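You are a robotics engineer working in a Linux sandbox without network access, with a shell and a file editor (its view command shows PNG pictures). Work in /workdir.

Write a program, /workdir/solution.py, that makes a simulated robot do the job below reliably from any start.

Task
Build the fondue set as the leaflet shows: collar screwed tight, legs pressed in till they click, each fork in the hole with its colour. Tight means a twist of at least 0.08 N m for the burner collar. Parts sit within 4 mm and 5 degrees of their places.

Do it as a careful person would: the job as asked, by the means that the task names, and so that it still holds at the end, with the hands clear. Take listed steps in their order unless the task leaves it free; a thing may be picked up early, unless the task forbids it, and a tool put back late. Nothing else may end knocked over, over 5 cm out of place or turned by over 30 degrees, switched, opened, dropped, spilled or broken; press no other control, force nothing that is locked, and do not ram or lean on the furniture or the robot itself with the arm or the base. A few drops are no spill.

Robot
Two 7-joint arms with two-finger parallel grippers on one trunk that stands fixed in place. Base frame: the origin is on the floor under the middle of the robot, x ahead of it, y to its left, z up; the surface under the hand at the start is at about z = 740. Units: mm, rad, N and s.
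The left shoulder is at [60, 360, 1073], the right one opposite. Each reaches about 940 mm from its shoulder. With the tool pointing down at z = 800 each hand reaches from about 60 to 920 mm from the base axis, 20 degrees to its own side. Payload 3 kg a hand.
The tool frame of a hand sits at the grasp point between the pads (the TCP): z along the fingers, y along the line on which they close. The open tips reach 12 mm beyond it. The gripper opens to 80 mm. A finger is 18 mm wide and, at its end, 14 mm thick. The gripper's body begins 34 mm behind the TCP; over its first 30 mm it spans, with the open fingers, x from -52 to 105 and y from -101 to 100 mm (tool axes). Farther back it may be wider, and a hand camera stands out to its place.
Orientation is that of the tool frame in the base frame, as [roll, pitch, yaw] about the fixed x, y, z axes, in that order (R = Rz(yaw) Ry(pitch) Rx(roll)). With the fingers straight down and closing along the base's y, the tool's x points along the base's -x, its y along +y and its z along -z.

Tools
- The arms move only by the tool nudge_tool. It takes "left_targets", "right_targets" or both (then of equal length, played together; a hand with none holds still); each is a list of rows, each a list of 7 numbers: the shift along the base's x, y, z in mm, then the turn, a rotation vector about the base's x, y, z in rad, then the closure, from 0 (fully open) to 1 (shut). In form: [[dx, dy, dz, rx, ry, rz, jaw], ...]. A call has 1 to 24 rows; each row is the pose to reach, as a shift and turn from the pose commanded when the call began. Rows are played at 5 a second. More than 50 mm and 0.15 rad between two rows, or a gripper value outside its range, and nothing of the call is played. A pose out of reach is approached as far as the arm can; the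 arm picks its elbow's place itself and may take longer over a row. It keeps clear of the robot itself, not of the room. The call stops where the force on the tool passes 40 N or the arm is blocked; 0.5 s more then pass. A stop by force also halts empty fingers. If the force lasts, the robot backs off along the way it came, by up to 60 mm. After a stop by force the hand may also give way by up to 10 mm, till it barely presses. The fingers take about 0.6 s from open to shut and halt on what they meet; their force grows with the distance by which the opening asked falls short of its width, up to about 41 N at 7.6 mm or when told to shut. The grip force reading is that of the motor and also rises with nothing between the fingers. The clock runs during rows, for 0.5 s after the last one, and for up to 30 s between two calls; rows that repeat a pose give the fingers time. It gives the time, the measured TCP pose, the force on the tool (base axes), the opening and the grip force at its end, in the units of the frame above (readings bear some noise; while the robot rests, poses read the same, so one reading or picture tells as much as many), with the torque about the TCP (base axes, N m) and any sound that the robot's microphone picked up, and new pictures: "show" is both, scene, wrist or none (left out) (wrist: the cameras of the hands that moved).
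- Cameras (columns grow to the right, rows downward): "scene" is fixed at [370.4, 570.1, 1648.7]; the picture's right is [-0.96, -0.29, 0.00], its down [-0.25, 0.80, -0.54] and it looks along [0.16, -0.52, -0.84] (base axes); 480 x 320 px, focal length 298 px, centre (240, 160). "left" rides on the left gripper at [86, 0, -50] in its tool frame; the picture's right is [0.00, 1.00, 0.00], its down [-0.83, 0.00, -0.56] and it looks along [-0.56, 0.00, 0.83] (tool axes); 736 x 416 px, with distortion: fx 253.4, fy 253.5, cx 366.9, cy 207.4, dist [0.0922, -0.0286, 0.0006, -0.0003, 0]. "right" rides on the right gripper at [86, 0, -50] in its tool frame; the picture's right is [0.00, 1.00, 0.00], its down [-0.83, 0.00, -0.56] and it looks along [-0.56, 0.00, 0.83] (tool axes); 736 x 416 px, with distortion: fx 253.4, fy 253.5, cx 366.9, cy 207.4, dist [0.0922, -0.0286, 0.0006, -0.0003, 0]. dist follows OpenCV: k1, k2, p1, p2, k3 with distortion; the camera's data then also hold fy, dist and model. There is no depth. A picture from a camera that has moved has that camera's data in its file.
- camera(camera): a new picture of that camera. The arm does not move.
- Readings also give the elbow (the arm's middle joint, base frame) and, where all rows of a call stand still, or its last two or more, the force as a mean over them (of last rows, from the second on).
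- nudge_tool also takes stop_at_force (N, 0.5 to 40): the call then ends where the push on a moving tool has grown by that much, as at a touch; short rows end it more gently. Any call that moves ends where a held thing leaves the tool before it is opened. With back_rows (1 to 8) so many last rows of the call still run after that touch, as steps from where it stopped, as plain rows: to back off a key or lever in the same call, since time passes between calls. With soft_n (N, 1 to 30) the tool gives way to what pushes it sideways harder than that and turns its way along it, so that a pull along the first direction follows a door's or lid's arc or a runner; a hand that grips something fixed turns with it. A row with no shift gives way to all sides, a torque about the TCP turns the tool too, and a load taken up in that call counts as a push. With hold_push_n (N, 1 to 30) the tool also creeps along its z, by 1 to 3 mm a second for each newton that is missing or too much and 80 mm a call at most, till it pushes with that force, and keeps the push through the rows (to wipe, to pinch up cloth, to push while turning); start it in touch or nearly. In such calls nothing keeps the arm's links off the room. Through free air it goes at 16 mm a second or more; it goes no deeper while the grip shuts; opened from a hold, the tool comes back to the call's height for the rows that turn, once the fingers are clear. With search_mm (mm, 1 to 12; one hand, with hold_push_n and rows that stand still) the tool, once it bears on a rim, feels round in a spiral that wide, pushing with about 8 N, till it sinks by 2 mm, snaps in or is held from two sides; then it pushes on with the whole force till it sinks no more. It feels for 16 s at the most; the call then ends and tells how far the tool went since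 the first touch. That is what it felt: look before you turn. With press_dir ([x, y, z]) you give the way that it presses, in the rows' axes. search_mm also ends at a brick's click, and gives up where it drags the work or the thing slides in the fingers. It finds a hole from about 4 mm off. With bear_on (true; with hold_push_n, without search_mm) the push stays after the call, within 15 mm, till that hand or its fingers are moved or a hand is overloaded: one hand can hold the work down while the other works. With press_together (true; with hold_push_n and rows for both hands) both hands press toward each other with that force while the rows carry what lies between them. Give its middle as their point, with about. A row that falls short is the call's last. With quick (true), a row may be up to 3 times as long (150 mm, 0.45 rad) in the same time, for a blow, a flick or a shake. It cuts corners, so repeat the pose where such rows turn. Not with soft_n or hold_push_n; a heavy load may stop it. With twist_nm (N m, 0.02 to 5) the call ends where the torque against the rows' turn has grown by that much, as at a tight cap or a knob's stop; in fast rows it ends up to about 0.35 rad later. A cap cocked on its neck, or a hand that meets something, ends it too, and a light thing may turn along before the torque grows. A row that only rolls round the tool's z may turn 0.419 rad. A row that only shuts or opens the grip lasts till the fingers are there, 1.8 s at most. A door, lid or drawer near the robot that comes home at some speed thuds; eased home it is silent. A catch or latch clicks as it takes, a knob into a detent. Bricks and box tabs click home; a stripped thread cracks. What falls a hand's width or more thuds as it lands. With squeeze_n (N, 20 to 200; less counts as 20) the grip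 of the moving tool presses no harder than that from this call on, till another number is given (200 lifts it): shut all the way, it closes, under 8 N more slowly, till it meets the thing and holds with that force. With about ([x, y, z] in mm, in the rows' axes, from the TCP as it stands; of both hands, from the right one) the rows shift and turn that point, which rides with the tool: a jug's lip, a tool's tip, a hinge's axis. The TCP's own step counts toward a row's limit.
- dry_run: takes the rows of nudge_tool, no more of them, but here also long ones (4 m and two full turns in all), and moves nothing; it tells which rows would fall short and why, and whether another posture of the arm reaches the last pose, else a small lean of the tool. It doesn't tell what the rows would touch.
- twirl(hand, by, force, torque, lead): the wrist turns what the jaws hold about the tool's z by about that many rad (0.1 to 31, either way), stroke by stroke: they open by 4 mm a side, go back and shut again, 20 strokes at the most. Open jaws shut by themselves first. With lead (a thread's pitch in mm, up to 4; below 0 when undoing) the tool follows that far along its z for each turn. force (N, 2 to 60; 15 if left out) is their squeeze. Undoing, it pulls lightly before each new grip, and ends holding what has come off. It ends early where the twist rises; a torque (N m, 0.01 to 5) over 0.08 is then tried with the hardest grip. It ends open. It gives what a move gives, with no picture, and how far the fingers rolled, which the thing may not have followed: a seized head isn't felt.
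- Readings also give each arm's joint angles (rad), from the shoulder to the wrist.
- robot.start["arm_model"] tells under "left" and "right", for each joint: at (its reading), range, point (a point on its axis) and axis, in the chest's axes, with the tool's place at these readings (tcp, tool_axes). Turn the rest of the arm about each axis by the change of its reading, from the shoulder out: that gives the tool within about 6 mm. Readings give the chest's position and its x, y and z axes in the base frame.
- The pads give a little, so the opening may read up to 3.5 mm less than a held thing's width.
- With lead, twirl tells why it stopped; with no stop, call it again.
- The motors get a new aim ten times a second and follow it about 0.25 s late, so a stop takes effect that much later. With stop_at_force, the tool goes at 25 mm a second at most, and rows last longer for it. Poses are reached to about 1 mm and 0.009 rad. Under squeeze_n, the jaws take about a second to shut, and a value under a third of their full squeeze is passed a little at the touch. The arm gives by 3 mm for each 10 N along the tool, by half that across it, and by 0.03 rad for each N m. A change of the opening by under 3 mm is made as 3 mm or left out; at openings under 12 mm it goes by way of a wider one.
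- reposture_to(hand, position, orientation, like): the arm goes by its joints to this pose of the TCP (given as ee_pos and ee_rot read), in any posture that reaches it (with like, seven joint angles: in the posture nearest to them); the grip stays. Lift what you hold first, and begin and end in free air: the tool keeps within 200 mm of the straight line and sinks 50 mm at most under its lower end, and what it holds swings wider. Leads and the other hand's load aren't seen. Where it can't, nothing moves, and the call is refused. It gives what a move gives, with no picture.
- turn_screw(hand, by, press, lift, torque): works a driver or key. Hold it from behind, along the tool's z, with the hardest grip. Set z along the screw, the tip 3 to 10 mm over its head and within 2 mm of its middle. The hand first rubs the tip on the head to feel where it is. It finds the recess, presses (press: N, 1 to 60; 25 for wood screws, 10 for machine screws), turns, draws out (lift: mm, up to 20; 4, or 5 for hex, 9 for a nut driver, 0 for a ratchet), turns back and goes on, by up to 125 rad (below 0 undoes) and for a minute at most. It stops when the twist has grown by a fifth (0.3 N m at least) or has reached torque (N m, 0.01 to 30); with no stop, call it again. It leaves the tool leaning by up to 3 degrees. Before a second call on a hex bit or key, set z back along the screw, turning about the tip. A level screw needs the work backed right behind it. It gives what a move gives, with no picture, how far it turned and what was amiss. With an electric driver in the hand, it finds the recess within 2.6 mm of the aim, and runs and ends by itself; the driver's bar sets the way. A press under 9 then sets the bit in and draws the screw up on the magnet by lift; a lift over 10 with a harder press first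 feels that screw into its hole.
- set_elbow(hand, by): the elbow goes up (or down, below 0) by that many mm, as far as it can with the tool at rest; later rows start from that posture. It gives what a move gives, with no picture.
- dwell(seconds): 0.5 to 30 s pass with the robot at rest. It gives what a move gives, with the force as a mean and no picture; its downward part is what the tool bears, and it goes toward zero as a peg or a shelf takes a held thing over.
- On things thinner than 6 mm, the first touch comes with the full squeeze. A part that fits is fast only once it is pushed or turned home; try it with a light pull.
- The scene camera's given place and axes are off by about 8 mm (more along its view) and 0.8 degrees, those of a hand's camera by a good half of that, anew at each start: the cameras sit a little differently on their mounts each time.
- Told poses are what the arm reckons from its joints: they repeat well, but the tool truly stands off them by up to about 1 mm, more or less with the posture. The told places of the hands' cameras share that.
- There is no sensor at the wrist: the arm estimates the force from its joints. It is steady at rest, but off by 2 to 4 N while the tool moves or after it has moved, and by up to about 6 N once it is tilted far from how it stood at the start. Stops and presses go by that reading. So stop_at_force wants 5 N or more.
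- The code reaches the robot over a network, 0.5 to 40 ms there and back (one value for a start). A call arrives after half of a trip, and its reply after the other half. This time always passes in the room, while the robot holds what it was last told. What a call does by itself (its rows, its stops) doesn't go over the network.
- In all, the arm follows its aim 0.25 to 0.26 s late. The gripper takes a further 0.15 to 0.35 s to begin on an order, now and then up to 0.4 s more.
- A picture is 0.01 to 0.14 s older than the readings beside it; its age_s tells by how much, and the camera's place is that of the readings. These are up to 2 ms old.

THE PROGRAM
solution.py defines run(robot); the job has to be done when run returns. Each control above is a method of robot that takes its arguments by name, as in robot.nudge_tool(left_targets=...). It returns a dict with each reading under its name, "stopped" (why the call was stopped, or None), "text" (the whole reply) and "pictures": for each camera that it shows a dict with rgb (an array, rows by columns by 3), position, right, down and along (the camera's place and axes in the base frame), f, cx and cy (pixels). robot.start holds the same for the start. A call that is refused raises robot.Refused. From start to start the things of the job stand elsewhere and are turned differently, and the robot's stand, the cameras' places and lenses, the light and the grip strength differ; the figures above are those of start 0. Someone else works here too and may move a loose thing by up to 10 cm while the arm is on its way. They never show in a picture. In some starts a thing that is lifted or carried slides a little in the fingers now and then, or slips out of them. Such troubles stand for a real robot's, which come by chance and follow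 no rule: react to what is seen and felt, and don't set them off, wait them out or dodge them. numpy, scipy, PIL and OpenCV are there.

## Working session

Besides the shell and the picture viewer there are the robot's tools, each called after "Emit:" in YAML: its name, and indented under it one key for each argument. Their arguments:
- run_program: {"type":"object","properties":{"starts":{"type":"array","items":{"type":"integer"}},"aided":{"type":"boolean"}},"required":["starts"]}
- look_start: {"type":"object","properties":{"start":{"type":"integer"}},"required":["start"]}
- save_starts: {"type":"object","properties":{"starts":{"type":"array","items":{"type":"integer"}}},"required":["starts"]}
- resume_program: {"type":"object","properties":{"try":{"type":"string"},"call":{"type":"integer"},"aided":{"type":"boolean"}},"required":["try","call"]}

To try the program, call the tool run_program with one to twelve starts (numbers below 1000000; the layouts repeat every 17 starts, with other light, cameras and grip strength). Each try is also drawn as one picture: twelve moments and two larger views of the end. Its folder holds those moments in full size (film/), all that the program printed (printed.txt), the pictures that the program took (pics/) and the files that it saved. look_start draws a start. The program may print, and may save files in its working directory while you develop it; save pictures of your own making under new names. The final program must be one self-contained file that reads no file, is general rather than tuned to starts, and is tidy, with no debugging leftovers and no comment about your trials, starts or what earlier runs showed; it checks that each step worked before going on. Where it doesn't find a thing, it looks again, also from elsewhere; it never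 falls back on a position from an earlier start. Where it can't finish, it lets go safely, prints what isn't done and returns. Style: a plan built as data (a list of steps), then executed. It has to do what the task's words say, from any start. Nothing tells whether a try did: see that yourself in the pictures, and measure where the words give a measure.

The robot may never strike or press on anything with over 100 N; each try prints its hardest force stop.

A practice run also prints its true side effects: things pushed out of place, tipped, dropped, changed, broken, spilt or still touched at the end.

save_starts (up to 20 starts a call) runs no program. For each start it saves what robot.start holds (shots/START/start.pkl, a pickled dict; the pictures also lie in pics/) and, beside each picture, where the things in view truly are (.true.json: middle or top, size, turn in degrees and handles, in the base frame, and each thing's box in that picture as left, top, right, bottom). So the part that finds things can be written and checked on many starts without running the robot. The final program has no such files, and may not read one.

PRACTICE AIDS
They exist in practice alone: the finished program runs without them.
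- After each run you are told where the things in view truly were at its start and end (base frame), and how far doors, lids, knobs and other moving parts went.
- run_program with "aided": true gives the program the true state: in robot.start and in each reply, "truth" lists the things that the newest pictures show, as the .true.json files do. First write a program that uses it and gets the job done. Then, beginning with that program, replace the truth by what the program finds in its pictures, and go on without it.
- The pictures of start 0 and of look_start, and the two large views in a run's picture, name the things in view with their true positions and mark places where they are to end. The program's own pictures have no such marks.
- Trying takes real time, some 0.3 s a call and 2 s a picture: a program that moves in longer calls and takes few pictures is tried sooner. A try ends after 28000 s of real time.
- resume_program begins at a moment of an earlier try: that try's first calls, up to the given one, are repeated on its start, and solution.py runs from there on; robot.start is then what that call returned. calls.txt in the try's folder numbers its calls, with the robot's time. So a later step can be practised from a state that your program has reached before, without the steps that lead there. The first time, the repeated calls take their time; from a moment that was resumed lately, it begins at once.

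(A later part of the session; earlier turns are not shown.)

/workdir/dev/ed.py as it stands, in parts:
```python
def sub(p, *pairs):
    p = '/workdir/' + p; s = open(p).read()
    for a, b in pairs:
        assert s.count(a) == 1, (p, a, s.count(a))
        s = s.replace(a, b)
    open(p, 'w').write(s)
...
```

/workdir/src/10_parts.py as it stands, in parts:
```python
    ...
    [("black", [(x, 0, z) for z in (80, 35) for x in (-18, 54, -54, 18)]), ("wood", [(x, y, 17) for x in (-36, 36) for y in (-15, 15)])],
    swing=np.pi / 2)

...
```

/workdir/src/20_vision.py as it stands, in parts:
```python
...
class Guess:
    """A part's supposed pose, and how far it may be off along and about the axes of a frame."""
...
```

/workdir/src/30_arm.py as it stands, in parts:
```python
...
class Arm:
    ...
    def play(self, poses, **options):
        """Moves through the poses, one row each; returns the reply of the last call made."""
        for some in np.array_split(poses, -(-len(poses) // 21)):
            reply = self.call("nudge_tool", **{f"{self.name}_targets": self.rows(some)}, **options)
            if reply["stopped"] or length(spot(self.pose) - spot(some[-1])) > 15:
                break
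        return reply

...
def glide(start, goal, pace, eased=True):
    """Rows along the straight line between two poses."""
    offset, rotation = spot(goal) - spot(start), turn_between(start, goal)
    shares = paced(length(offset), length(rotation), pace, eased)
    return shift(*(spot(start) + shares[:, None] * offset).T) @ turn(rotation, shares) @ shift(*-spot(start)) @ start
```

```bash
cd /workdir; cat src/70_job.py; cat dev/hook.py dev/from.py dev/resume.sh dev/show.sh dev/build.sh; cat dev/fake.py
```

```text
# ------------------------------------------------------------------------------------------ assembly

@dataclass(eq=False)
class Fitting:
    """Where a part belongs and how it gets there."""
    kind: Kind
    seat: np.ndarray                # the part's place in the board's frame
    entry: float                    # how far above that it is clear of what takes it
    base: tuple = (BOARD,)          # the parts on which it is lined up
    stops: tuple = (-4, 3)          # between which heights above its seat it comes to rest if it has gone in
    fasten: callable = None
    gropes: bool = True             # it may feel round for the way in
    slender: bool = False           # its own hand's camera cannot see its lower end, and it leans in its hole

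    def goal(self, scene):
        return scene.board.pose @ self.seat

    def done(self, scene):
        return any(length(spot(thing.seat) - spot(self.seat)) < 1 for thing in scene.built(self.kind))

    def miss(self, scene, pose):
        """How far a pose is from the seat: sideways, in height and in angle."""
        off, folds = inverse(self.goal(scene)) @ pose, self.kind.folds
        yaw = np.angle(np.exp(1j * folds * heading(off))) / folds if folds and not self.fasten else 0
        return length(spot(off)[:2]), spot(off)[2], np.hypot(lean(off), yaw)


def gauge_base(scene, fitting, views):
    """A guess about the board's pose, as told by the parts on which the fitting builds."""
    board, parts = scene.board, scene.built(*fitting.base)
    edges = [np.c_[apply(part.seat, part.kind.edges[:, :3]), rotate(part.seat, part.kind.edges[:, 3:6]),
                   rotate(part.seat, part.kind.edges[:, 6:9]), part.kind.edges[:, 9:]] for part in parts]
    base = Kind("base", np.concatenate([apply(part.seat, part.kind.skin) for part in parts]), edges,
                [(colour, apply(part.seat, points)) for part in parts for colour, points in part.kind.swatches])
    board_is_there = track(scene, board, views[:1], 2)
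    scene.place_board(board.pose)
    guess = Guess(base, board.pose, (1.5, 1.5, 0.7, 0.003, 0.003, 0.01))
    merit = scene.fit(views, guess, *parts)
    if merit is not None and merit < PRESENT - 0.1:
        guess.change[:] = 0
        if not board_is_there and board.doubts < 3:
            board.lost, board.doubts = True, board.doubts + 1
            raise Trouble("the board is not where it was")
    return guess


def line_up(scene, arm, fitting, seat, helpings):
    """Brings the held thing just over its seat by eye, with so many views from the other hand; returns the seat's pose."""
    thing, helper, goal = arm.held, scene.partner(arm), scene.board.pose @ seat
    for again in range(3):
        arm.move(raised(goal @ arm.grip, fitting.entry + 7), 10)
        views = [scene.look(arm)] + [scene.look(helper)] * bool(again and helpings)
        with suppress(Refusal):
            while len(views) <= helpings:
                views.append(look_at(scene, helper, spot(thing.pose), views))
        for view in views[1:]:
            view.slack = 3 * view.slack
        held, base = gauge_grip(scene, arm, views), gauge_base(scene, fitting, views)
        if len(views) > 1:
            adjust(views, [held, base], (1.8, 1.3, 1.0))
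            arm.finds_held_at(held.best)
        goal = base.best @ seat
        off = inverse(raised(goal, fitting.entry + 7)) @ thing.pose
        if length(spot(off)[:2]) < 2.5 and lean(off) < 0.03:
            break
    return goal


def insert(scene, arm, fitting):
    """Lines the held thing up over its seat and lowers it by feel; returns the seat, turned as the thing is."""
    thing, (lowest, highest) = arm.held, fitting.stops
    seat = inverse(scene.board.pose) @ bring_over(scene, arm, fitting.goal(scene), fitting.entry + 45)

    def height():
        return spot(thing.pose)[2] - spot(goal)[2]

    for attempt in range(4):
        goal = line_up(scene, arm, fitting, seat, min(fitting.slender + attempt, 2))
        for x, y, _ in np.r_[[np.zeros(3)], hoop(1.0, 0, 5), hoop(1.9, 0, 8)][:14 if fitting.slender else 1]:
            arm.move(shift(x, y, fitting.entry + 4) @ goal @ arm.grip, 5)
            arm.feel(shift(x, y, -12) @ goal @ arm.grip, 7, 2.5)
            if fitting.gropes and height() > highest:
                arm.stay(4, hold_push_n=8, search_mm=5, press_dir=[0, 0, -1])
            if lowest < height() < highest:
                park(scene, scene.partner(arm))
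                return seat
            arm.move(raised(arm.pose, max(fitting.entry + 4 - height(), 4)), 8)
    raise Trouble("it does not go in")


def screw_tight(arm):
    """Screws the collar down till the twist stops it twice running."""
    collar, arm.held, stops = arm.held, None, 0
    try:
        for _ in range(5):
            reply = arm.call("twirl", hand=arm.name, by=22, force=20, torque=0.15, lead=3)
            stops = stops + 1 if "twist at the wrist rose" in reply["text"] else 0
            if stops == 2:
                return
        raise Trouble("it does not get tight")
    finally:
        arm.held, arm.jaw = collar, 1 - arm.opening / FULL_OPENING


def press_home(arm):
    """Presses a leg down till it clicks; without a click, a light pull tells whether it is fast."""
    def clicked():
        return "snap" in arm.sounds or "click" in arm.sounds

    arm.stay(8, hold_push_n=30, press_dir=[0, 0, -1])
    if not clicked():
        arm.feel(raised(arm.pose, -26), 38, 2)
    arm.ease_off()
    if not clicked():
        start = arm.pose
        fast = arm.feel(raised(start, 7), 6, 1)
        arm.feel(start, 6, 2)
        if not fast:
            raise Trouble("it does not click")


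def lean_over(scene, arm):
    """Leans a fork toward the side on which its tines leave it the least play, so that it does not topple."""
    aside = arm.pose[:3, 1] * np.sign(arm.pose[:3, 1] @ scene.board.pose[:3, 1])
    arm.move(swung(arm.pose, 0.04 * np.cross(Z, aside), spot(arm.held.pose)), 3)


def confirm(scene, arm, fitting, thing):
    """Checks by eye that a thing sits in its place; if in doubt, from more sides."""
    views = [scene.look(arm)]
    while True:
        guess = Guess(thing.kind, thing.pose, (2, 2, 2, 0.03, 0.03, 0.05))
        merit = scene.fit(views, guess, thing) or 0
        sideways, height, angle = fitting.miss(scene, guess.best)
        if merit > PRESENT and max(sideways, abs(height)) < 3 and angle < (0.13 if fitting.slender else 0.06):
            return
        if len(views) == 3:
            thing.pose, thing.seat, thing.lost = guess.best, None, merit < PRESENT
            raise Trouble("it does not sit right")
        views.append(look_at(scene, arm, thing.centre, views[1:], (200, 260, 330)))


def fetch(scene, thing, goal):
    """Takes a thing up with a grip that suits its goal, by way of the table if need be; returns the arm."""
    for _ in range(4):
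        hold, stop = plan_carry(scene, thing, goal)
        pick(scene, thing, hold)
        if stop is None:
            return hold.arm
        set_down(scene, hold.arm, stop)
    raise Trouble("no grip suits its place")


def put_in(scene, fitting, thing):
    """Builds one thing in. What has to be fastened and stands in its place already is only gripped anew."""
    if thing.seat is not None:
        return
    sideways, height, angle = fitting.miss(scene, thing.pose)
    if fitting.fasten and sideways < 3 and height < fitting.stops[1] and angle < 0.08:
        hold = best_of(cheapest(Stance(Room(scene, arm, scene.others(thing), False), thing.kind, thing.pose, GRIPS[thing.kind])) for arm in scene.arms)
        if not hold:
            raise Trouble("no hand can take it")
        take_hold(scene, thing, hold)
        arm, seat = hold.arm, fitting.seat
    else:
        arm = fetch(scene, thing, fitting.goal(scene))
        seat = insert(scene, arm, fitting)
    try:
        if fitting.fasten:
            if min(length(spot(grip.pose) - spot(arm.grip)) for grip in GRIPS[thing.kind] if not grip.cost) > 8:
                raise Trouble("it needs a better grip")
            fitting.fasten(arm)
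        if fitting.slender:
            lean_over(scene, arm)
        thing.pose, thing.seat = scene.board.pose @ seat, seat
    finally:
        if arm.held:
            let_go(arm)
    if not fitting.fasten and not fitting.slender:
        confirm(scene, arm, fitting, thing)


def nearest(things, kind, goal):
    return min((thing for thing in things if thing.kind is kind and thing.seat is None), key=lambda thing: length(thing.centre - spot(goal)))


def build_in(scene, fittings):
    """Builds in the parts of one step; one that fails is tried again after the others."""
    for last_turn in (len(fittings) == 1, True):
        for fitting in fittings:
            if not fitting.done(scene):
                with suppress(*[Trouble] * (not last_turn)):
                    persist(scene, put_in, fitting, nearest(scene.things, fitting.kind, fitting.goal(scene)))


def move_closer(scene, thing, goal, built):
    """Moves a thing to where it can still be fetched once the built things stand."""
    hold, stop = plan_carry(scene, thing, goal, built)
    if stop is not None:
        pick(scene, thing, hold)
        set_down(scene, hold.arm, stop)


def bring_near(scene, fittings):
    """Moves those parts of the coming steps to the front that the stand and the pot would bar the way to."""
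    later = list(scene.things)
    for fitting in fittings:
        goal = fitting.goal(scene)
        thing = nearest(later, fitting.kind, goal)
        later.remove(thing)
        if fitting.kind in (BOWL, RAIL):
            with suppress(Trouble):
                persist(scene, move_closer, thing, goal, later, attempts=4)
        later.append(Thing(fitting.kind, goal, fitting.seat))


# ---------------------------------------------------------------------------------------------- plan

@dataclass
class Step:
    title: str
    action: callable
    fittings: list = ()


LEGS = [Fitting(LEG, shift(x, y, -10), 10, stops=(-4, 7), fasten=press_home) for x, y in SOCKETS]
POT_RING = [Fitting(RING, shift(z=85), 12, (LEG,))]
CHEESE_POT = [Fitting(POT, shift(z=94) @ turn(Z, np.radians(-20)), 10, (RING,), (-9, 6))]
BOWLS = [Fitting(BOWL, shift(x, -135, -RECESS_DEPTH), 12) for x in (0, 66, -66)]
FORK_RAIL = [Fitting(RAIL, shift(y=145), 16)]

PLAN = [
    Step("find the parts", lambda scene, _: survey(scene)),
    Step("set the burner bowl into the board", build_in, [Fitting(BURNER, shift(z=-RECESS_DEPTH), 12)]),
    Step("put the fuel cup into the burner bowl", build_in, [Fitting(CUP, shift(z=-8), 22, (BURNER,))]),
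    Step("screw the collar tight", build_in, [Fitting(COLLAR, shift(z=9.5), 16, (BURNER, CUP), (3, 9), screw_tight, gropes=False)]),
    Step("put the snuffer on", build_in, [Fitting(SNUFFER, shift(z=28.5), 7, (COLLAR,))]),
    Step("bring far parts within reach", bring_near, LEGS + POT_RING + CHEESE_POT + BOWLS + FORK_RAIL),
    Step("press the legs in", build_in, LEGS),
    Step("lay the ring on the legs", build_in, POT_RING),
    Step("set the pot on the ring", build_in, CHEESE_POT),
    Step("set the pickle bowls into the board", build_in, BOWLS),
    Step("set the fork rail on its pins", build_in, FORK_RAIL),
    Step("stand each fork in the hole of its colour", build_in,
         [Fitting(FORKS[colour], shift(x, 145, 0), 45, (RAIL,), (-5, 5), gropes=False, slender=True) for colour, x in reversed(RAIL_HOLES.items())]),
]


def withdraw(scene):
    """Leaves the hands empty and clear of the work."""
    for action, arm in product((put_aside, park), scene.arms):
        if action is park or arm.held:
            with suppress(Trouble):
                action(scene, arm)


def run(robot):
    scene = Scene(robot)
    for index, step in enumerate(PLAN):
        try:
            step.action(scene, step.fittings)
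        except Trouble as trouble:
            print(f"Stopped, because {trouble}. Not done:", "; ".join(step.title for step in PLAN[index:]))
            break
    else:
        print("The fondue set is built.")
    withdraw(scene)


# ---- dev hooks
import pickle, time, re, os, traceback
np.set_printoptions(precision=2, suppress=True, linewidth=220)
KINDS = {k.name: k for k in list(globals().values()) + list(FORKS.values()) if isinstance(k, Kind)}
LOG = dict(n=0, fits=[], states={}, t=0, truth={}); _T0 = time.time()
_logf = open('log.txt', 'w'); _print = print
def say(*a): _print(f'[{LOG["n"]}]', *a, file=_logf, flush=True)
def print(*a): say('!!', *a)
class Proxy:
    def __init__(s, r): s.r = r; s.start = r.start; s.Refused = r.Refused
    def __getattr__(s, name):
        def call(**k):
            LOG['n'] += 1
            try: rep = getattr(s.r, name)(**k)
            except s.r.Refused as e: say('REFUSED', name, e); raise
            LOG['t'] = rep.get('t', LOG['t'])
            for t in rep.get('truth') or []: LOG['truth'].setdefault(t['name'], []).append((LOG['n'], t))
            if name != 'camera':
                h = k.get('hand') or ('left' if 'left_targets' in k else 'right')
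                extra = [l for l in rep['text'].split('\n') if not re.match(r'(t:|left_|right_|chest|\w+ joints allow)', l) and l.strip()]
                opts = {a: b for a, b in k.items() if not a.endswith('targets') and a not in ('hand', 'position', 'orientation', 'like')}
                if extra or rep['stopped'] or set(opts) - {'stop_at_force', 'squeeze_n'} or name not in ('nudge_tool', 'reposture_to'):
                    say(' ', name if name != 'nudge_tool' else '', h[0], opts, np.array(rep[h + '_ee_pos']), 'F', np.array(rep[h + '_ft_force']), 'op', rep[h + '_opening'], '|', re.sub(r'; the commanded pose now.*?got|\(\w+ hand\): the force on the tool changed by as much as was asked', '', ' / '.join(extra))[:400])
            if name != 'camera':
                LOG.setdefault('reads', {})[LOG['n']] = {a: b for a, b in rep.items() if a.startswith(('left_', 'right_'))}
            return rep
        return call
def _state(sc): return dict(level=sc.level, floor=sc.floor, low=sc.low, high=sc.high, things=[(t.kind.name, t.pose, t.seat) for t in sc.things], lost=[t.lost for t in sc.things],
    arms=[(a.mount, a.jaw, sc.things.index(a.held) if a.held in sc.things else None, a.grip, a.least_opening) for a in sc.arms])
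def _restore(sc, st):
    sc.level, sc.floor, sc.low, sc.high = st['level'], st['floor'], st['low'], st['high']
    sc.things = [Thing(KINDS[k], p, s) for k, p, s in st['things']]; sc.board = sc.things[0]
    for t, l in zip(sc.things, st.get('lost', ())): t.lost = l
    for a, (m, j, h, g, l) in zip(sc.arms, st['arms']): a.mount, a.jaw, a.held, a.grip, a.least_opening = m, j, None if h is None else sc.things[h], g, l
_look = Scene.look
def _l(sc, arm):
    v = _look(sc, arm); v.info = dict(n=LOG['n'], hand=arm.name, tool=v.tool, mount=v.mount, arms=[dict(a.readings, pictures=None, text=None, truth=None) for a in sc.arms[:1]][0]); return v
Scene.look = _l
_fit = Scene.fit
def _f(sc, views, g, *things):
    m = _fit(sc, views, g, *things)
    say(f'    fit {g.kind.name} x{len(views)} {-1 if m is None else m:.2f} d', g.change[:3], np.degrees(g.change[3:]).round(1))
    LOG['fits'].append(dict(n=LOG['n'], kind=g.kind.name, edges=g.kind.edges if g.kind.name not in KINDS else None, pose=g.pose, best=g.best, slack=g.slack, frame=g.frame, m=m, views=[v.info for v in views], state=_state(sc), things=[sc.things.index(t) for t in things if t in sc.things]))
    return m
Scene.fit = _f
def _wrap(name, before=None, after=None):
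    f = globals()[name]
    def g(*a, **k):
        if before: before(*a, **k)
        r = f(*a, **k)
        if after: after(r, *a, **k)
        return r
    globals()[name] = g
def _dump(): pickle.dump(LOG, open('log.pkl', 'wb'))
FITTINGS = [f for st in PLAN if st.action is build_in for f in st.fittings]
def _step(sc, f, *a):
    i = FITTINGS.index(f)
    if i not in LOG['states']: LOG['states'][i] = (LOG['n'], _state(sc)); say(f'=== {i} {f.kind.name} t={LOG["t"]:.0f} real={time.time() - _T0:.0f}'); _dump()
_wrap('put_in', _step)
def _regain(sc): LOG['states'][f'r{LOG["n"]}'] = (LOG['n'], _state(sc)); _dump()
_wrap('regain', _regain)
_wrap('find_again', None, lambda r, sc, th: say('  found again', th.kind.name, th.centre.round(1), 'lean %.0f' % np.degrees(lean(th.pose))))
_wrap('set_down', lambda sc, arm, g: say('  set down at', apply(g, [arm.held.kind.middle])[0].round()))
_wrap('take_hold', lambda sc, th, h: say('  pick', h.arm.name, th.centre.round(), 'cost %.1f' % h.cost, 'grip', spot(h.grip.pose).round(), 'z', h.grip.pose[:3, 2], 'q', h.posture),
      lambda r, sc, th, h: say('  picked: op', h.arm.opening, 'F', h.arm.reading('ft_force'), 'M', h.arm.reading('moment')))
_wrap('insert', lambda sc, arm, st: say('  insert'), lambda r, sc, arm, st: say('  inserted at', spot(inverse(sc.board.pose @ r) @ arm.held.pose), 'F', arm.reading('ft_force')))
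_G = {}
_wrap('gauge_grip', lambda sc, arm, v: _G.update(g=arm.grip), lambda r, sc, arm, v: (lambda d: (length(spot(d)) > 2.5 or length(turn_between(np.eye(4), d)) > 0.04) and say('  GRIP changed', spot(d), np.degrees(turn_between(np.eye(4), d)), 'op', arm.opening))(inverse(arm.grip) @ _G['g']))
_wrap('search', None, lambda r, v, k, *a: say('    search', k.name, len(v), [round(float(m), 2) for m, _ in r]))
_wrap('find', None, lambda r, sc, views, kind, count: say('  found', kind.name, len(views), [apply(p, [kind.middle])[0].round(1).tolist() for p in r]))
_wrap('calibrate', None, lambda r, *a: say('  calibrated %.2f' % r[0], spot(r[1]), np.degrees(heading(r[1])), [spot(m) for m in r[2].values()]))
def _load(robot, run, i):
    import glob
    L = pickle.load(open(glob.glob(f'/workdir/runs/{run}*/log.pkl')[0], 'rb')); n, st = L['states'][i]
    robot.start = LOG['start'] = L.get('start') or pickle.load(open('/workdir/shots/0/start.pkl', 'rb'))
    LOG['n'] = n; sc = Scene(robot); _restore(sc, st); sc.arms[0].readings.update(robot.dwell(seconds=0.5)); return sc
def tr(robot, arm, *names):
    r = robot.camera(camera=arm.name)
    return [(t['name'][-6:], t['centre'], t['yaw'], t['tilt']) for t in r.get('truth', []) if any(n in t['name'] for n in names)]
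_run = run
def run(robot):
    LOG['start'] = {k: v for k, v in robot.start.items() if k != 'pictures'}; LOG['start']['pictures'] = {h: {k: v for k, v in p.items() if k != 'rgb'} for h, p in robot.start.get('pictures', {}).items()}
    try: (globals().get('dev_run') or _run)(Proxy(robot))
    except BaseException: e = '\n'.join(l for l in traceback.format_exc().split('\n') if not re.match(r'\s*[~^]+$', l))[-600:]; say(e); _print(e[-300:])
    finally: say(f'END t={LOG["t"]:.0f} real={time.time() - _T0:.0f}'); _dump()
def dev_run(robot):
    sc = _load(robot, RUN, FIRST); k = 0
    for step in PLAN[1:]:
        if step.action is build_in:
            some = [f for i, f in enumerate(step.fittings, k) if FIRST <= i < LAST]; k += len(step.fittings)
            if some: build_in(sc, some)
        elif FIRST < 4 < LAST or (step is PLAN[-1] and LAST >= 20): step.action(sc, step.fittings)
    if LAST < 20: _step(sc, FITTINGS[LAST])
    else: withdraw(sc)
#!/bin/bash
# resume.sh RUN FIRST LAST [extra]
cd /workdir; echo "RUN, FIRST, LAST = '$1', $2, $3" > tmp/args.py; dev/build.sh dev/hook.py tmp/args.py dev/from.py $4
python3 -c "
import pickle,glob
print('resume at', pickle.load(open(glob.glob('runs/$1*/log.pkl')[0],'rb'))['states'][$2][0])"
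#!/bin/bash
# show.sh RUN [from call] [to call]: the log without routine pick fits
awk -F'[][]' -v a=${2:-0} -v b=${3:-99999} '/  pick /{p=1} /picked|!!/{p=0} !(p && /  fit / && $0 !~ / 0\.[0-3][0-9] d| -1.00 d/) && (($2>=a && $2<=b) || $0 !~ /^\[/)' /workdir/runs/$1*/log.txt | sed -E 's/ +/ /g; s/\[ /[/g' | cut -c1-${W:-230}
#!/bin/bash
# usage: build.sh [extra dev files...]
cd /workdir; cat src/*.py "$@" > solution.py; python3 -m py_compile solution.py && wc -l solution.py
# offline kinematic run of the whole plan on the true layouts
import warnings; warnings.simplefilter("ignore")
from t11 import *
import lib, traceback
class Kin:
    class Refused(Exception): pass
    def __init__(s, sc): s.sc = sc; s.start = sc.robot.start; s.rows = 0; s.width = 0
    def camera(s, camera): return {'pictures': {camera: dict(s.start['pictures'][camera], rgb=np.zeros((8, 8, 3)))}}
    def put(s, arm, pose, q):
        n = arm.name; return {n + '_ee_pos': spot(pose), n + '_ee_rot': Rotation.from_matrix(pose[:3, :3]).as_euler('xyz'), n + '_joint angles': q, 'stopped': None, 'text': ''}
    def nudge_tool(s, **k):
        arm = s.sc.arms['right_targets' in k]; rows = np.array(k[arm.name + '_targets']); assert len(rows) <= 24
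        d = np.diff(np.r_[np.zeros((1, 7)), rows], axis=0); R = Rotation.from_rotvec(np.r_[np.zeros((1, 3)), rows[:, 3:6]])
        assert length(d[:, :3]).max() <= 50 and (R[1:] * R[:-1].inv()).magnitude().max() <= .15, (length(d[:, :3]).max(), (R[1:] * R[:-1].inv()).magnitude().max())
        q = arm.joints; p0 = arm.pose; s.rows += len(rows) + 2.5
        for r in rows[np.unique(np.r_[np.arange(2, len(rows), 3), len(rows) - 1])]:
            P = turn(r[3:6]) @ p0; P[:3, 3] = spot(p0) + r[:3]
            q, l = arm.track(P[None], q[None], 5); q = q[0]
        if l[0] < -0.02: q, l = arm.track(P[None], q[None], 12); q = q[0]
        if l[0] < -0.02: q = np.clip(q, arm.low, arm.high); P = arm.chain(q[None])[2][0]
        out = s.put(arm, P, q); op = 80 * (1 - rows[-1, 6])
        out[arm.name + '_opening'] = (arm.opening if arm.held else s.width) if rows[-1, 6] == 1 else op
        if k.get('hold_push_n') == 30: out['heard'] = 'snap'
        return out
    def reposture_to(s, hand, position, orientation, like):
        arm = s.sc.arms[hand == 'right']; return s.put(arm, arm.pose, np.array(like))
    def twirl(s, hand, **k): return {'text': 'twist at the wrist rose', 'stopped': None, hand + '_opening': 70}
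def feel(arm, goal, force=8, pace=4):
    arm.play(glide(arm.pose, raised(goal, {7: 12 + 5.5 * (arm.held is not None and arm.held.kind is COLLAR), 6: 4}.get(force, 0)), 10)); return force != 8
Arm.feel = feel; Scene.fit = lambda *a: .8; Scene.expose = lambda *a: None; lib.gauge_grip = lambda *a: None
def fa(sc, th): th.lost = False
lib.find_again = fa
out = []
lib.print = lambda *a: out.append('[!! ' + ' '.join(map(str, a)).replace('mishap: ', '') + ']')
_th = lib.take_hold
def th(sc, thing, h):
    sc.robot.width = h.grip.width; k = thing.kind
    out.append(f'{k.name[:3] if k in FORKS.values() else k.name.split()[-1][:3]}{h.arm.name[0].upper()}{h.cost:.1f}' + (f'({np.degrees(np.arccos(-h.grip.pose[2,2])):.0f},{h.grip.pose[2,3]:.0f})' if k in FORKS.values() else ''))
    return _th(sc, thing, h)
lib.take_hold = th
_sd = lib.set_down
def sd(*a): out.append('>'); return _sd(*a)
lib.set_down = sd
_la = lib.look_at
def la(sc, arm, point, earlier=(), *a):
    try: v = _la(sc, arm, point, earlier, *a)
    except Trouble: out.append('[noview]'); raise
    s = point - spot(v.camera); d = length(s)
    ang = np.degrees(np.arccos(abs(unit(s[:2]) @ unit((point - spot(earlier[0].camera))[:2])))) if len(earlier) else 90
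    if d > 220 or ang < 50: out.append(f'{{{d:.0f},{ang:.0f}}}')
    return v
lib.look_at = la
def make(n):
    sc = cached(n); sc.robot = Kin(sc)
    for a in sc.arms: a.robot = sc.robot
    return sc
if __name__ == '__main__':
    for n in map(int, sys.argv[1:]):
        sc = make(n); out.clear(); t0 = time.time()
        try:
            for st in PLAN[1:]: st.action(sc, st.fittings)
            withdraw(sc)
        except Exception as e: out.append('FAILED ' + (str(e) if isinstance(e, Trouble) else traceback.format_exc()[-700:]))
        o = ' '.join(out); sys.stdout.write(f'{n}: {o[o.find("snu"):] if "!!" not in o[:o.find("snu")] else o} | {sc.robot.rows / 5:.0f}s sim {time.time() - t0:.0f}s\n'.replace('leg', '')); sys.stdout.flush()
```

View /workdir/start0/pics/000_scene.png

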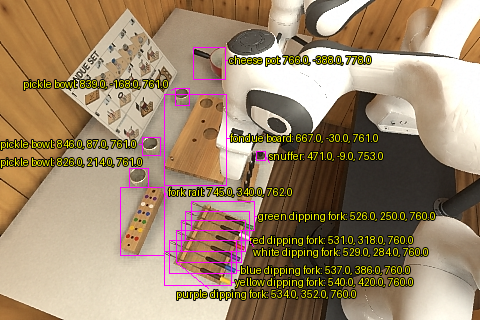

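```bash
cd /workdir; cat dev/t11.py dev/lib.py dev/ed.py dev/t27.py dev/t10.py dev/t5.py; ls runs; df -h . | tail -1
```

```text
# offline planner test on true layouts
from lib import *
class Fake:
    class Refused(Exception): pass
    def __init__(s, n): s.start = pickle.load(open(f'/workdir/shots/{n}/start.pkl', 'rb'))
def world(n):
    sc = Scene(Fake(n)); V, T = dataset(n)
    sc.low, sc.high = table_outline(V[:8], 740); sc.floor = 740
    sc.things = [Thing(*truth_pose(t)) for t in T if t['name'] not in ('stand leg','burner collar')]
    sc.board = [t for t in sc.things if t.kind is BOARD][0]; sc.board.seat = np.eye(4)
    for k in (COLLAR, LEAFLET, LEG_BLOCK): sc.expose(V[:8]); sc.things.append(Thing(k, search(V[:8], k, shift(z=740) @ k.rests[0], sc.low + 10, sc.high - 30, 1)[0][1]))
    sc.things += [Thing(LEG, sc.things[-1].pose @ h) for h in BLOCK_HOLES]
    racks = np.array([sc.loose(kind)[0].pose for kind in FORKS.values()]) @ inverse(FORK_IN_RACK)
    sc.things.append(Thing(FORK_RACK, shift(*np.median(spot(racks), 0)) @ turn(Z, np.median(heading(racks)))))
    return sc
def cached(n):
    f = f'/workdir/tmp/world{n}.pkl'
    if not os.path.exists(f):
        sc = world(n); pickle.dump((sc.low, sc.high, [(t.kind.name, t.pose) for t in sc.things]), open(f, 'wb'))
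    sc = Scene(Fake(n)); sc.low, sc.high, L = pickle.load(open(f, 'rb')); sc.floor = 740
    K = {k.name: k for k in list(globals().values()) + list(FORKS.values()) if isinstance(k, Kind)}
    sc.things = [Thing(K[a], p) for a, p in L]; sc.board = [t for t in sc.things if t.kind is BOARD][0]; sc.board.seat = np.eye(4)
    return sc
if __name__ == '__main__':
  for n in map(int, sys.argv[1:]):
    sc = cached(n); out = f'{n}:'; t0 = time.time()
    import lib
    def pk(sc, th, h): globals()['cur'] = th, h
    def sd(sc, arm, stop): global out; cur[0].pose = stop; out += f' <{cur[0].kind.name[:4]}{arm.name[0].upper()}{cur[1].cost:.1f} {spot(stop)[0]:.0f},{spot(stop)[1]:.0f}>'
    lib.pick, lib.set_down = pk, sd
    for i, st in enumerate(PLAN):
        if i == 4:
            try: bring_near(sc, PLAN[4:])
            except Trouble as e: out += f'[!!near {e}]'
        goal = sc.board.pose @ st.seat
        th = min(sc.loose(st.kind), key=lambda e: length(e.centre - spot(goal))); out += f' {st.kind.name.split()[-1][:3] if "fork" not in st.kind.name else st.kind.name[:3]}'
        try:
            for hop in range(3):
                h, stop = plan_carry(sc, th, goal)
                out += f'{h.arm.name[0].upper()}{h.cost:.1f}'
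                if st.kind is RAIL or st.kind in FORKS.values(): out += f'({np.degrees(np.arccos(-h.grip.pose[2,2])):.0f}' + (f',{h.grip.pose[0,3]:.0f})' if st.kind is RAIL else f'{"u" if h.grip.pose[2,0]>0 else "d"})')
                if stop is None: break
                th.pose = stop; out += '>'
        except Trouble as e: out += f'[!!{e}]'
        th.pose, th.seat = goal, st.seat
    print(n,out[out.index('snu')+7:].replace('leg',''), f'{time.time()-t0:.0f}s', flush=True)
import sys, glob, pickle, time, os
for _f in sorted(glob.glob('/workdir/src/*.py')):
    exec(compile(open(_f).read(), _f, 'exec'), globals())
np.set_printoptions(precision=2, suppress=True, linewidth=200)
def save(n, im): cv2.imwrite(f'/workdir/tmp/{n}.png', np.ascontiguousarray(im[..., ::-1]))
NOM = np.array([[0, -.8274, -.5616, 86], [1, 0, 0, 0], [0, -.5616, .8274, -50], [0, 0, 0, 1.]])
def P4(p, R):
    M = np.eye(4); M[:3, :3] = R; M[:3, 3] = p; return M
def fingers0(op):
    f = np.r_[box_skin((-10, 0, -6), (10, 14, 12)), box_skin((-10, 4, -20), (10, 20, -6)), box_skin((-10, 6, -36), (10, 26, -20))] + (0, op / 2, 0)
    return np.r_[f, f * (1, -1, 1), box_skin((-22, -101, -60), (22, 101, -34))]
CALS = pickle.load(open('/workdir/dev/cals.pkl', 'rb'))
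def dataset(s, cal=True):
    D, T, A = pickle.load(open(glob.glob(f'/workdir/runs/00[67]_start{s}/data.pkl')[0], 'rb'))
    out = []
    for tag, h, P, pose, op in D:
        e = CALS[s][4:10] if h == 'left' else CALS[s][10:16]
        tool = P4(*pose)
        v = View(P, tool, NOM @ twist(np.r_[e[:3], e[3:] / 100]) if cal else NOM, h, apply(tool, fingers0(op))); v.tag = tag
        v.hide_behind(np.zeros((0, 3))); out.append(v)
    return out, T
def truth_pose(t, table=740):
    n = t['name']; c = np.array(t['centre'], float); yaw = np.radians(t['yaw']); base = shift(c[0], c[1], table)
    if n == 'fondue board': return BOARD, base @ turn(Z, yaw + np.pi / 2) @ shift(z=BOARD_TOP)
    if n == 'burner bowl': return BURNER, base @ turn(Z, yaw + np.pi / 2) @ shift(29.3)
    if n == 'cheese pot': return POT, base @ turn(Z, yaw - np.pi / 2) @ shift(-39.5)
    if n == 'fork rail': return RAIL, base @ turn(Z, yaw + np.pi / 2)
    if n == 'stand leg': return LEG, base @ shift(z=7)
    if 'dipping' in n: return FORKS[n.split()[0]], base @ turn(Z, yaw + np.pi / 2) @ shift(107.5, 0, 20) @ LYING
    k = {'fuel cup': CUP, 'snuffer': SNUFFER, 'pot ring': RING, 'pickle bowl': BOWL, 'burner collar': COLLAR}[n]
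    return k, base @ turn(Z, yaw)
def overlay(view, items, size=300, pad=12, full=False):
    pts = []
    for kind, pose in items:
        _, u, _, seen = view.trace(kind.edges, pose); pts.append(u[seen])
    u = np.concatenate(pts) if pts else np.zeros((0, 2))
    if full or not len(u): lo = np.zeros(2, int); hi = view.size
    else: lo = np.maximum(u.min(0) - pad, 0).astype(int); hi = np.minimum(u.max(0) + pad, view.size).astype(int)
    k = size / max(hi - lo)
    im = np.clip(cv2.resize(view.image[lo[1]:hi[1], lo[0]:hi[0]], None, fx=k, fy=k, interpolation=cv2.INTER_CUBIC), 0, 255).astype(np.uint8)
    for q in (u - lo + .5) * k - .5: cv2.circle(im, tuple(int(v) for v in q * 16), 12, (0, 255, 0), -1, cv2.LINE_AA, 4)
    if full: return np.ascontiguousarray(im[::-1, ::-1])
    o = np.zeros((size, size, 3), np.uint8); o[:im.shape[0], :im.shape[1]] = im[:size, :size]; return np.ascontiguousarray(o[::-1, ::-1])
def montage(name, ims, cols):
    ims = list(ims)
    while len(ims) % cols: ims.append(ims[0] * 0)
    save(name, np.vstack([np.hstack(ims[i:i + cols]) for i in range(0, len(ims), cols)]))
def sub(p, *pairs):
    p = '/workdir/' + p; s = open(p).read()
    for a, b in pairs:
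        assert s.count(a) == 1, (p, a, s.count(a))
        s = s.replace(a, b)
    open(p, 'w').write(s)
def between(p, a, b, new):
    p = '/workdir/' + p; s = open(p).read(); i = s.index(a); j = s.index(b, i + 1) if b else len(s)
    open(p, 'w').write(s[:i] + new + s[j:])
from replay import *
R = Run('022')
for n in (437, 441, 449, 457, 489, 494, 504, 514):
    f, sc, V, kind, th = R.load(n, 'fork', 0); arm = [a for a in sc.arms if a.held][0]; sc.arms[0].readings.update(f['views'][0]['arms'])
    g0 = [g for g in R.fits if g['kind'] == kind.name and g['n'] in (437, 489)][0]; arm.finds_held_at(V[0].tool @ inverse(g0['views'][0]['tool']) @ g0['pose']); p0 = arm.held.pose
    fit = [x for x in PLAN[-1].fittings if x.kind is kind][0]; ms = []
    _f = Scene.fit
    def ff(s, *a): m = _f(s, *a); ms.append(round(float(m or 0), 2)); return m
    sc.fit = lambda *a: ff(sc, *a)
    for sel in ([0], [0, 1], [0, 2], [0, 1, 2]) if len(V) > 1 else ([0],):
        W = [V[k] for k in sel]; arm.finds_held_at(p0); ms.clear()
        for v in W[1:]: v.slack = 3 * V[0].slack
        held = gauge_grip(sc, arm, W); o = ''
        if len(V) > 1:
            base = gauge_base(sc, fit, W)
            if len(W) > 1: adjust(W, [held, base], (1.8, 1.3, 1.0))
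            o = spot(inverse(base.best @ fit.seat) @ held.best)
        print(n, sel, ms, spot(inverse(V[0].tool) @ held.best) - spot(inverse(V[0].tool) @ p0), np.degrees(turn_between(p0, held.best) @ V[0].tool[:3, :3]).round(1), 'tip-hole', o)
from lib import *
for s in map(int,sys.argv[1:]):
    V,T=dataset(s,False); W=V[:8]; C=[v for v in V if v.tag=='cal']; B=[truth_pose(t) for t in T if t['name']=='fondue board'][0][1]
    t=time.time(); lo,hi=table_outline(W,740)
    F=search(W,BOARD,shift(z=740+BOARD_TOP),lo,hi,2)
    m,p,M=calibrate(C,[F[0][1],F[0][1]@turn(Z,np.pi)])
    e=[(spot(inverse(NOM@twist(np.r_[c[:3],c[3:]/100]))@M[h])) for h,c in(('left',CALS[s][4:10]),('right',CALS[s][10:16]))]
    print(s,[(round(float(a),2),(spot(q)-spot(B))[:2].round().tolist(),round(heading(q)-heading(B),2).item()) for a,q in F],round(m,2),spot(p)-spot(B),*e,f'{time.time()-t:.0f}s',flush=True)
from lib import *
for s in map(int,sys.argv[1:]):
    V,T=dataset(s); W=[v for v in V if v.tag in('survey','cal')]; TP=[truth_pose(t) for t in T]
    lo,hi=table_outline(W,740); out=f'{s}'; cloud=[np.zeros((0,3))]; t0=time.time(); ims=[]
    for k,n in [(BOARD,1),(POT,1),(RING,1),(RAIL,1),(BOWL,3),(LEAFLET,1),(LEG_BLOCK,1)]+[(f,1) for f in FORKS.values()]+[(CUP,1),(BURNER,1),(COLLAR,1),(SNUFFER,1)]:
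        t=time.time()
        F=search(W[:8],k,shift(z=740)@k.rests[0],lo+10,hi-10,n+1)
        tp=[q for m,q in TP if m is k]
        err=[min([length(apply(q,[k.middle])[0]-apply(p,[k.middle])[0]) for q in tp]) if tp else -1 for _,p in F]
        bad=len(tp)>=n and max(err[:n])>4
        out+=f'  {k.name[:3]}'+(' BAD' if bad else '')+' '+' '.join(('|' if i==n else '')+f'{100*m:.0f}'+(f'({e:.0f})' if i==n and m>.45 else '') for i,((m,p),e) in enumerate(zip(F,err)))
        if k is LEG:
            c=np.array([spot(p)[:2] for m,p in F[:4]]); c=c[np.argsort(c[:,1])]; out+=f' {length(np.diff(c,axis=0)).round()}'
        cloud+=[apply(p,k.skin) for m,p in F[:n]]
        if k is LEG_BLOCK: cloud+=[apply(F[0][1]@h,LEG.skin) for h in BLOCK_HOLES]; out+=str([round(min(length(spot(F[0][1]@h)-spot(q)) for h in BLOCK_HOLES)) for m,q in TP if m is LEG])
        for v in W[:8]: v.hide_behind(np.concatenate(cloud))
    print(out,f'{time.time()-t0:.0f}s',flush=True)
002_start1
003_start0
004_start0
005_start0
006_start0
006_start1
006_start2
006_start3
006_start4
006_start5
006_start6
006_start7
006_start8
007_start10
007_start11
007_start12
007_start13
007_start14
007_start15
007_start16
007_start9
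008_start0
009_start0
010_start0
011_start0
012_start0
013_start0
014_start0
015_start0
016_start0
017_start0
018_start0
019_start0
020_start0
021_start0
022_start0
/dev/vda        252G  2.3G   79G   3% /
```

```bash
cd /workdir/dev; export OMP_NUM_THREADS=1; (timeout 500 python3 t10.py 0 3 7 11 > ../tmp/t10.txt 2>&1 &) ; timeout 500 python3 t5.py 1 4 9 14; sleep 5; cat ../tmp/t10.txt
```

```text
1  boa 70 |45  che 79 |45  pot 71 |11  for 68 |17  pic 79 76 73 |41  lea 75 |49(-1)  leg 64 |64(-1)[]  red 63 |31  yel 72 |41  gre 62 |35  blu 65 |32  whi 60 |46(239)  pur 61 |29  fue 86 |16  bur 66 |46(271)  bur 75 |33  snu 69 |25 40s
4  boa 69 |44  che 80 |29  pot 65 |11  for 61 |15  pic 68 68 66 |28  lea 69 |54(-1)  leg 57 |39[0, 1]  red 48 |21  yel 63 |23  gre 48 |24  blu 57 |25  whi 55 |42  pur 51 |23  fue 72 |9  bur 70 |42  bur 52 |28  snu 64 |26 34s
9  boa 65 |42  che 67 |40  pot 68 |11  for 70 |17  pic 70 70 69 |33  lea 73 |49(-1)  leg 55 |55(-1)[]  red 43 |25  yel 66 |42  gre 50 |22  blu 57 |28  whi 53 |39  pur 55 |25  fue 81 |11  bur 54 |47(219)  bur 74 |29  snu 43 |24 35s
14  boa 71 |42  che 73 |38  pot 60 |10  for 79 |17  pic 72 70 69 |31  lea 73 |49(-1)  leg 58 |58(-1)[]  red 61 |31  yel 65 |45(261)  gre 56 |27  blu 56 |29  whi 58 |38  pur 58 |27  fue 81 |10  bur 71 |44  bur 70 |25  snu 70 |26 37s
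0 [(0.41, [2.0, -5.0], 0.0), (0.28, [1.0, -5.0], -3.14)] 0.68 [-0.17  0.18 -0.26] [-0.05  0.09  0.03] [-0.12 -0.06 -0.01] 8s
3 [(0.55, [1.0, -1.0], 0.01), (0.37, [1.0, -1.0], -3.13)] 0.64 [0.51 0.98 0.59] [-0.23  0.25 -0.23] [-0.4  -0.47  0.11] 7s
7 [(0.66, [-2.0, -4.0], 0.01), (0.4, [-2.0, -4.0], 3.15)] 0.68 [-0.46 -0.04 -0.89] [ 0.28 -0.22  0.13] [0.3  0.37 0.18] 7s
11 [(0.47, [-2.0, 2.0], -0.01), (0.3, [-1.0, 2.0], 3.14)] 0.62 [-0.3  -0.18  0.38] [ 0.11 -0.25  0.04] [ 0.12 -0.1   0.  ] 7s
```

```bash
cd /workdir/dev; export OMP_NUM_THREADS=1; python3 - <<'E'
from ed import *
sub('src/10_parts.py', ("    swing=np.pi / 2)", "    folds=2)"))
sub('dev/fake.py', ("lib.gauge_grip = lambda *a: None", "lib.gauge_grip = lambda sc, arm, v: Guess(arm.held.kind, arm.held.pose, (1,) * 6); lib.adjust = lambda *a: None"))
E
(python3 fake.py 3 4 7 8 > ../tmp/f1.txt 2>&1 &); timeout 570 python3 fake.py 9 11 13 15; cat ../tmp/f1.txt
```

```text
9: snuR0.9 L0.3 L0.3 L0.5 L0.7 rinR0.4 potR0.5 bowR1.0 bowL1.5 bowL0.8 raiL3.8 purL2.6(74,138) {360,75} whiR2.7(74,204) {280,73} bluR3.5(74,204) {280,73} greR2.2(74,204) {280,73} yelL1.7(74,138) {360,60} redR1.8(74,153) {360,88} | 784s sim 69s
11: snuR0.4 bowR1.0 > raiL0.9 > R0.5 R0.5 L0.4 R0.4 rinR0.4 potR0.6 bowR1.5 bowR0.9 bowL1.9 raiL4.1 purL1.4(74,153) {360,75} whiL1.9(74,204) {280,60} bluL2.1(74,204) {280,60} greL1.2(74,204) {360,60} yelL0.6(74,153) {360,60} redL0.6(74,153) {360,75} | 815s sim 50s
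13: snuR0.4 bowR1.6 > bowL2.3 > raiL1.5 > R0.5 R0.4 R0.4 R0.4 rinR0.5 potR1.0 bowR0.9 bowR1.8 > bowR1.0 bowR0.3 raiL4.0 purL1.5(74,138) {360,87} whiL2.4(74,204) {360,78} bluR2.7(74,204) {280,71} greL1.5(74,204) {360,57} yelL0.9(74,138) {360,57} redL0.6(74,138) {360,72} | 845s sim 55s
15: snuR0.4 bowR1.0 > bowR1.1 > bowL1.3 > raiL0.9 > R0.4 R0.4 R0.4 R0.4 rinR0.4 potR0.9 bowR0.9 bowR1.1 bowR0.4 raiL4.1 purL1.5(74,138) {360,88} whiL2.0(74,204) {360,62} bluL2.4(74,204) {360,62} greL1.3(74,204) {360,58} yelL0.6(74,138) {360,58} redL0.6(74,153) {360,73} | 816s sim 49s
3: snuR0.5 bowR1.0 > bowR1.1 > R0.4 R0.4 R0.4 R0.3 rinR0.4 potR0.9 bowR0.9 bowR1.1 bowR1.2 raiL4.2 purL1.6(74,153) {360,89} whiL2.1(74,204) {360,61} bluL1.8(74,204) {360,61} greL5.2(74,150) > greL1.6(74,200) {360,59} yelL0.7(74,153) {360,59} redL0.7(74,153) {360,74} | 766s sim 54s
4: snuR0.4 bowR1.0 > raiL4.2 > R0.5 R0.5 R0.4 R0.5 rinR0.3 potR0.8 bowR0.8 bowR1.2 bowL1.8 raiL4.0 purL1.5(74,138) {360,90} whiL2.0(74,204) {280,60} bluL2.2(74,204) {280,60} greL1.3(74,204) {360,60} yelL0.8(74,138) {360,60} redL0.7(74,153) {360,75} | 780s sim 49s
7: snuL0.5 bowR1.7 > L0.4 L0.5 L0.3 L0.4 rinR0.4 potR0.9 bowR0.9 bowR1.3 bowL1.2 raiL4.1 purL1.4(74,153) {360,77} whiL2.0(74,204) {360,88} bluL2.1(74,204) {360,88} greL1.4(74,204) {360,73} yelL1.2(74,153) {360,62} redL1.0(74,153) {360,77} | 797s sim 52s
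8: snuR0.4 bowR1.0 > bowR1.5 > R0.5 R0.4 R0.4 R0.4 rinR0.3 potR0.8 bowR0.9 bowR1.2 bowR0.3 raiL4.1 purL1.6(74,138) {360,90} whiL2.0(74,204) {360,60} bluL2.4(74,204) FAILED line 154, in follow
    reply = self.play(np.r_[poses, [goal]])
  File "/workdir/src/30_arm.py", line 145, in play
    reply = self.call("nudge_tool", **{f"{self.name}_targets": self.rows(some)}, **options)
  File "/workdir/src/30_arm.py", line 128, in call
    reply = getattr(self.robot, control)(**arguments)
  File "/workdir/dev/fake.py", line 14, in nudge_tool
    assert length(d[:, :3]).max() <= 50 and (R[1:] * R[:-1].inv()).magnitude().max() <= .15, (length(d[:, :3]).max(), (R[1:] * R[:-1].inv()).magnitude().max())
           ^^^^^^^^^^^^^^^^^^^^^^^^^^^^^^^^^^^^^^^^^^^^^^^^^^^^^^^^^^^^^^^^^^^^^^^^^^^^^^^^
AssertionError: (np.float64(12.865147100168421), np.float64(0.15258945822949985))
 | 529s sim 35s
```

```bash
cd /workdir/dev; export OMP_NUM_THREADS=1; python3 - <<'E'
from ed import *
sub('src/30_arm.py', ('''        """Moves through the poses, one row each; returns the reply of the last call made."""
''', '''        """Moves through the poses, one row each unless that is too long; returns the reply of the last call made."""
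        poses = np.concatenate([glide(start, end, 46, eased=False) for start, end in zip([self.pose, *poses], poses)])
'''))
E
(python3 fake.py 0 1 2 5 6 > ../tmp/f1.txt 2>&1 &); timeout 570 python3 fake.py 8 10 12 14 16; sleep 20; cat ../tmp/f1.txt
```

```text
8: snuR0.4 bowR1.0 > bowR1.5 > R0.5 R0.4 R0.4 R0.4 rinR0.3 potR0.8 bowR0.9 bowR1.2 bowR0.3 raiL4.1 purL1.6(74,138) {360,90} whiL2.0(74,204) {360,60} bluL2.4(74,204) {360,60} greL1.1(74,204) {360,60} yelL0.8(74,138) {360,60} redL0.6(74,153) {360,75} | 749s sim 49s
10: snuL0.3 L0.3 R0.5 R0.6 R0.7 rinR0.6 potR0.5 bowR0.8 bowR1.0 bowL0.7 raiL4.1 purL1.2(74,138) {280,32} whiL2.6(74,204) {360,62} bluL2.0(74,204) {360,62} greL2.2(74,204) {280,47} yelL0.5(74,138) {360,58} redL0.9(74,138) {360,73} | 737s sim 56s
12: snuR0.5 bowR1.2 > L0.4 R0.4 L0.3 L0.3 rinR0.4 potR0.8 bowR1.0 bowR1.1 bowL0.9 raiL4.0 purL1.4(74,138) {360,76} whiR3.0(74,204) {280,75} bluL2.1(74,204) {280,59} greR2.1(74,204) {280,75} yelL0.4(74,153) {360,61} redL0.6(74,138) {360,76} | 798s sim 58s
14: snuR0.4 bowR0.9 > bowR1.8 > L0.5 R0.5 L0.3 L0.4 rinR0.4 potR0.7 bowR0.8 bowR1.0 bowL1.2 raiL3.9 purL1.4(74,153) {360,77} whiL2.4(74,204) {360,73} bluL1.9(74,204) {280,58} greR1.8(74,138) {360,86} yelL0.6(74,153) {360,62} redL0.5(74,138) {360,77} | 824s sim 60s
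16: snuR0.3 bowR1.0 > R0.4 R0.4 L0.4 R0.4 rinR0.4 potR0.9 bowR0.8 bowR1.2 bowL1.7 raiL4.1 purL1.5(74,153) {360,90} whiL1.9(74,204) {280,60} bluL1.9(74,204) {280,60} greL1.0(74,204) {360,60} yelL0.5(74,153) {360,60} redL0.6(74,153) {360,75} | 750s sim 47s
0: snuR0.5 bowL2.2 > L0.5 R0.5 L0.4 L0.4 rinR0.3 potR0.7 bowR0.8 bowR1.3 bowL1.2 raiL4.1 purL1.5(74,138) {280,31} whiR2.7(74,204) {280,75} bluL2.7(74,204) {280,61} greR2.0(74,138) {360,90} yelL0.6(74,138) {360,59} redL0.8(74,138) {360,74} | 807s sim 50s
1: snuL0.3 bowR0.5 > L0.3 L0.3 L0.3 L0.5 rinR0.4 potR0.6 bowR0.7 bowR0.9 bowL0.9 raiL4.2 purL1.4(74,153) {360,75} whiL2.4(74,204) {280,60} bluL1.7(74,204) {280,60} greL1.7(74,204) {360,60} yelL0.4(74,153) {360,60} redL0.6(74,138) {360,75} | 796s sim 61s
2: snuR0.5 bowR1.7 > L0.4 L0.5 L0.3 L0.4 rinR0.4 potR0.8 bowR0.9 bowR1.3 bowL1.3 raiL4.3 purL1.4(74,153) {360,75} whiL1.8(74,204) {360,75} bluL1.7(74,204) {360,75} greL1.0(74,204) {360,60} yelL0.8(74,153) {360,60} redL0.6(74,153) {360,75} | 761s sim 52s
5: snuL0.6 bowR1.1 > bowL1.6 > L0.4 L0.5 L0.3 L0.4 rinR0.4 potR1.0 bowR0.8 bowR0.8 bowL1.0 raiL4.3 purL1.4(74,153) {360,77} whiL2.0(74,204) {360,88} bluL2.1(74,204) {360,73} greL1.5(74,204) {360,73} yelL1.0(74,153) {360,62} redL1.0(74,153) {360,77} | 827s sim 55s
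6: snuR0.5 bowR1.9 > R0.5 R0.5 L0.4 R0.4 rinR0.3 potR0.9 bowR0.9 bowR1.2 bowL1.7 raiL4.1 purL1.4(74,153) {360,87} whiL1.8(74,204) {360,78} bluL1.8(74,204) {360,78} greL1.1(74,204) {360,57} yelL0.6(74,153) {360,72} redL0.6(74,153) {360,72} | 775s sim 56s
```

```bash
cd /workdir; dev/build.sh dev/hook.py
```

```text
1844 solution.py
```

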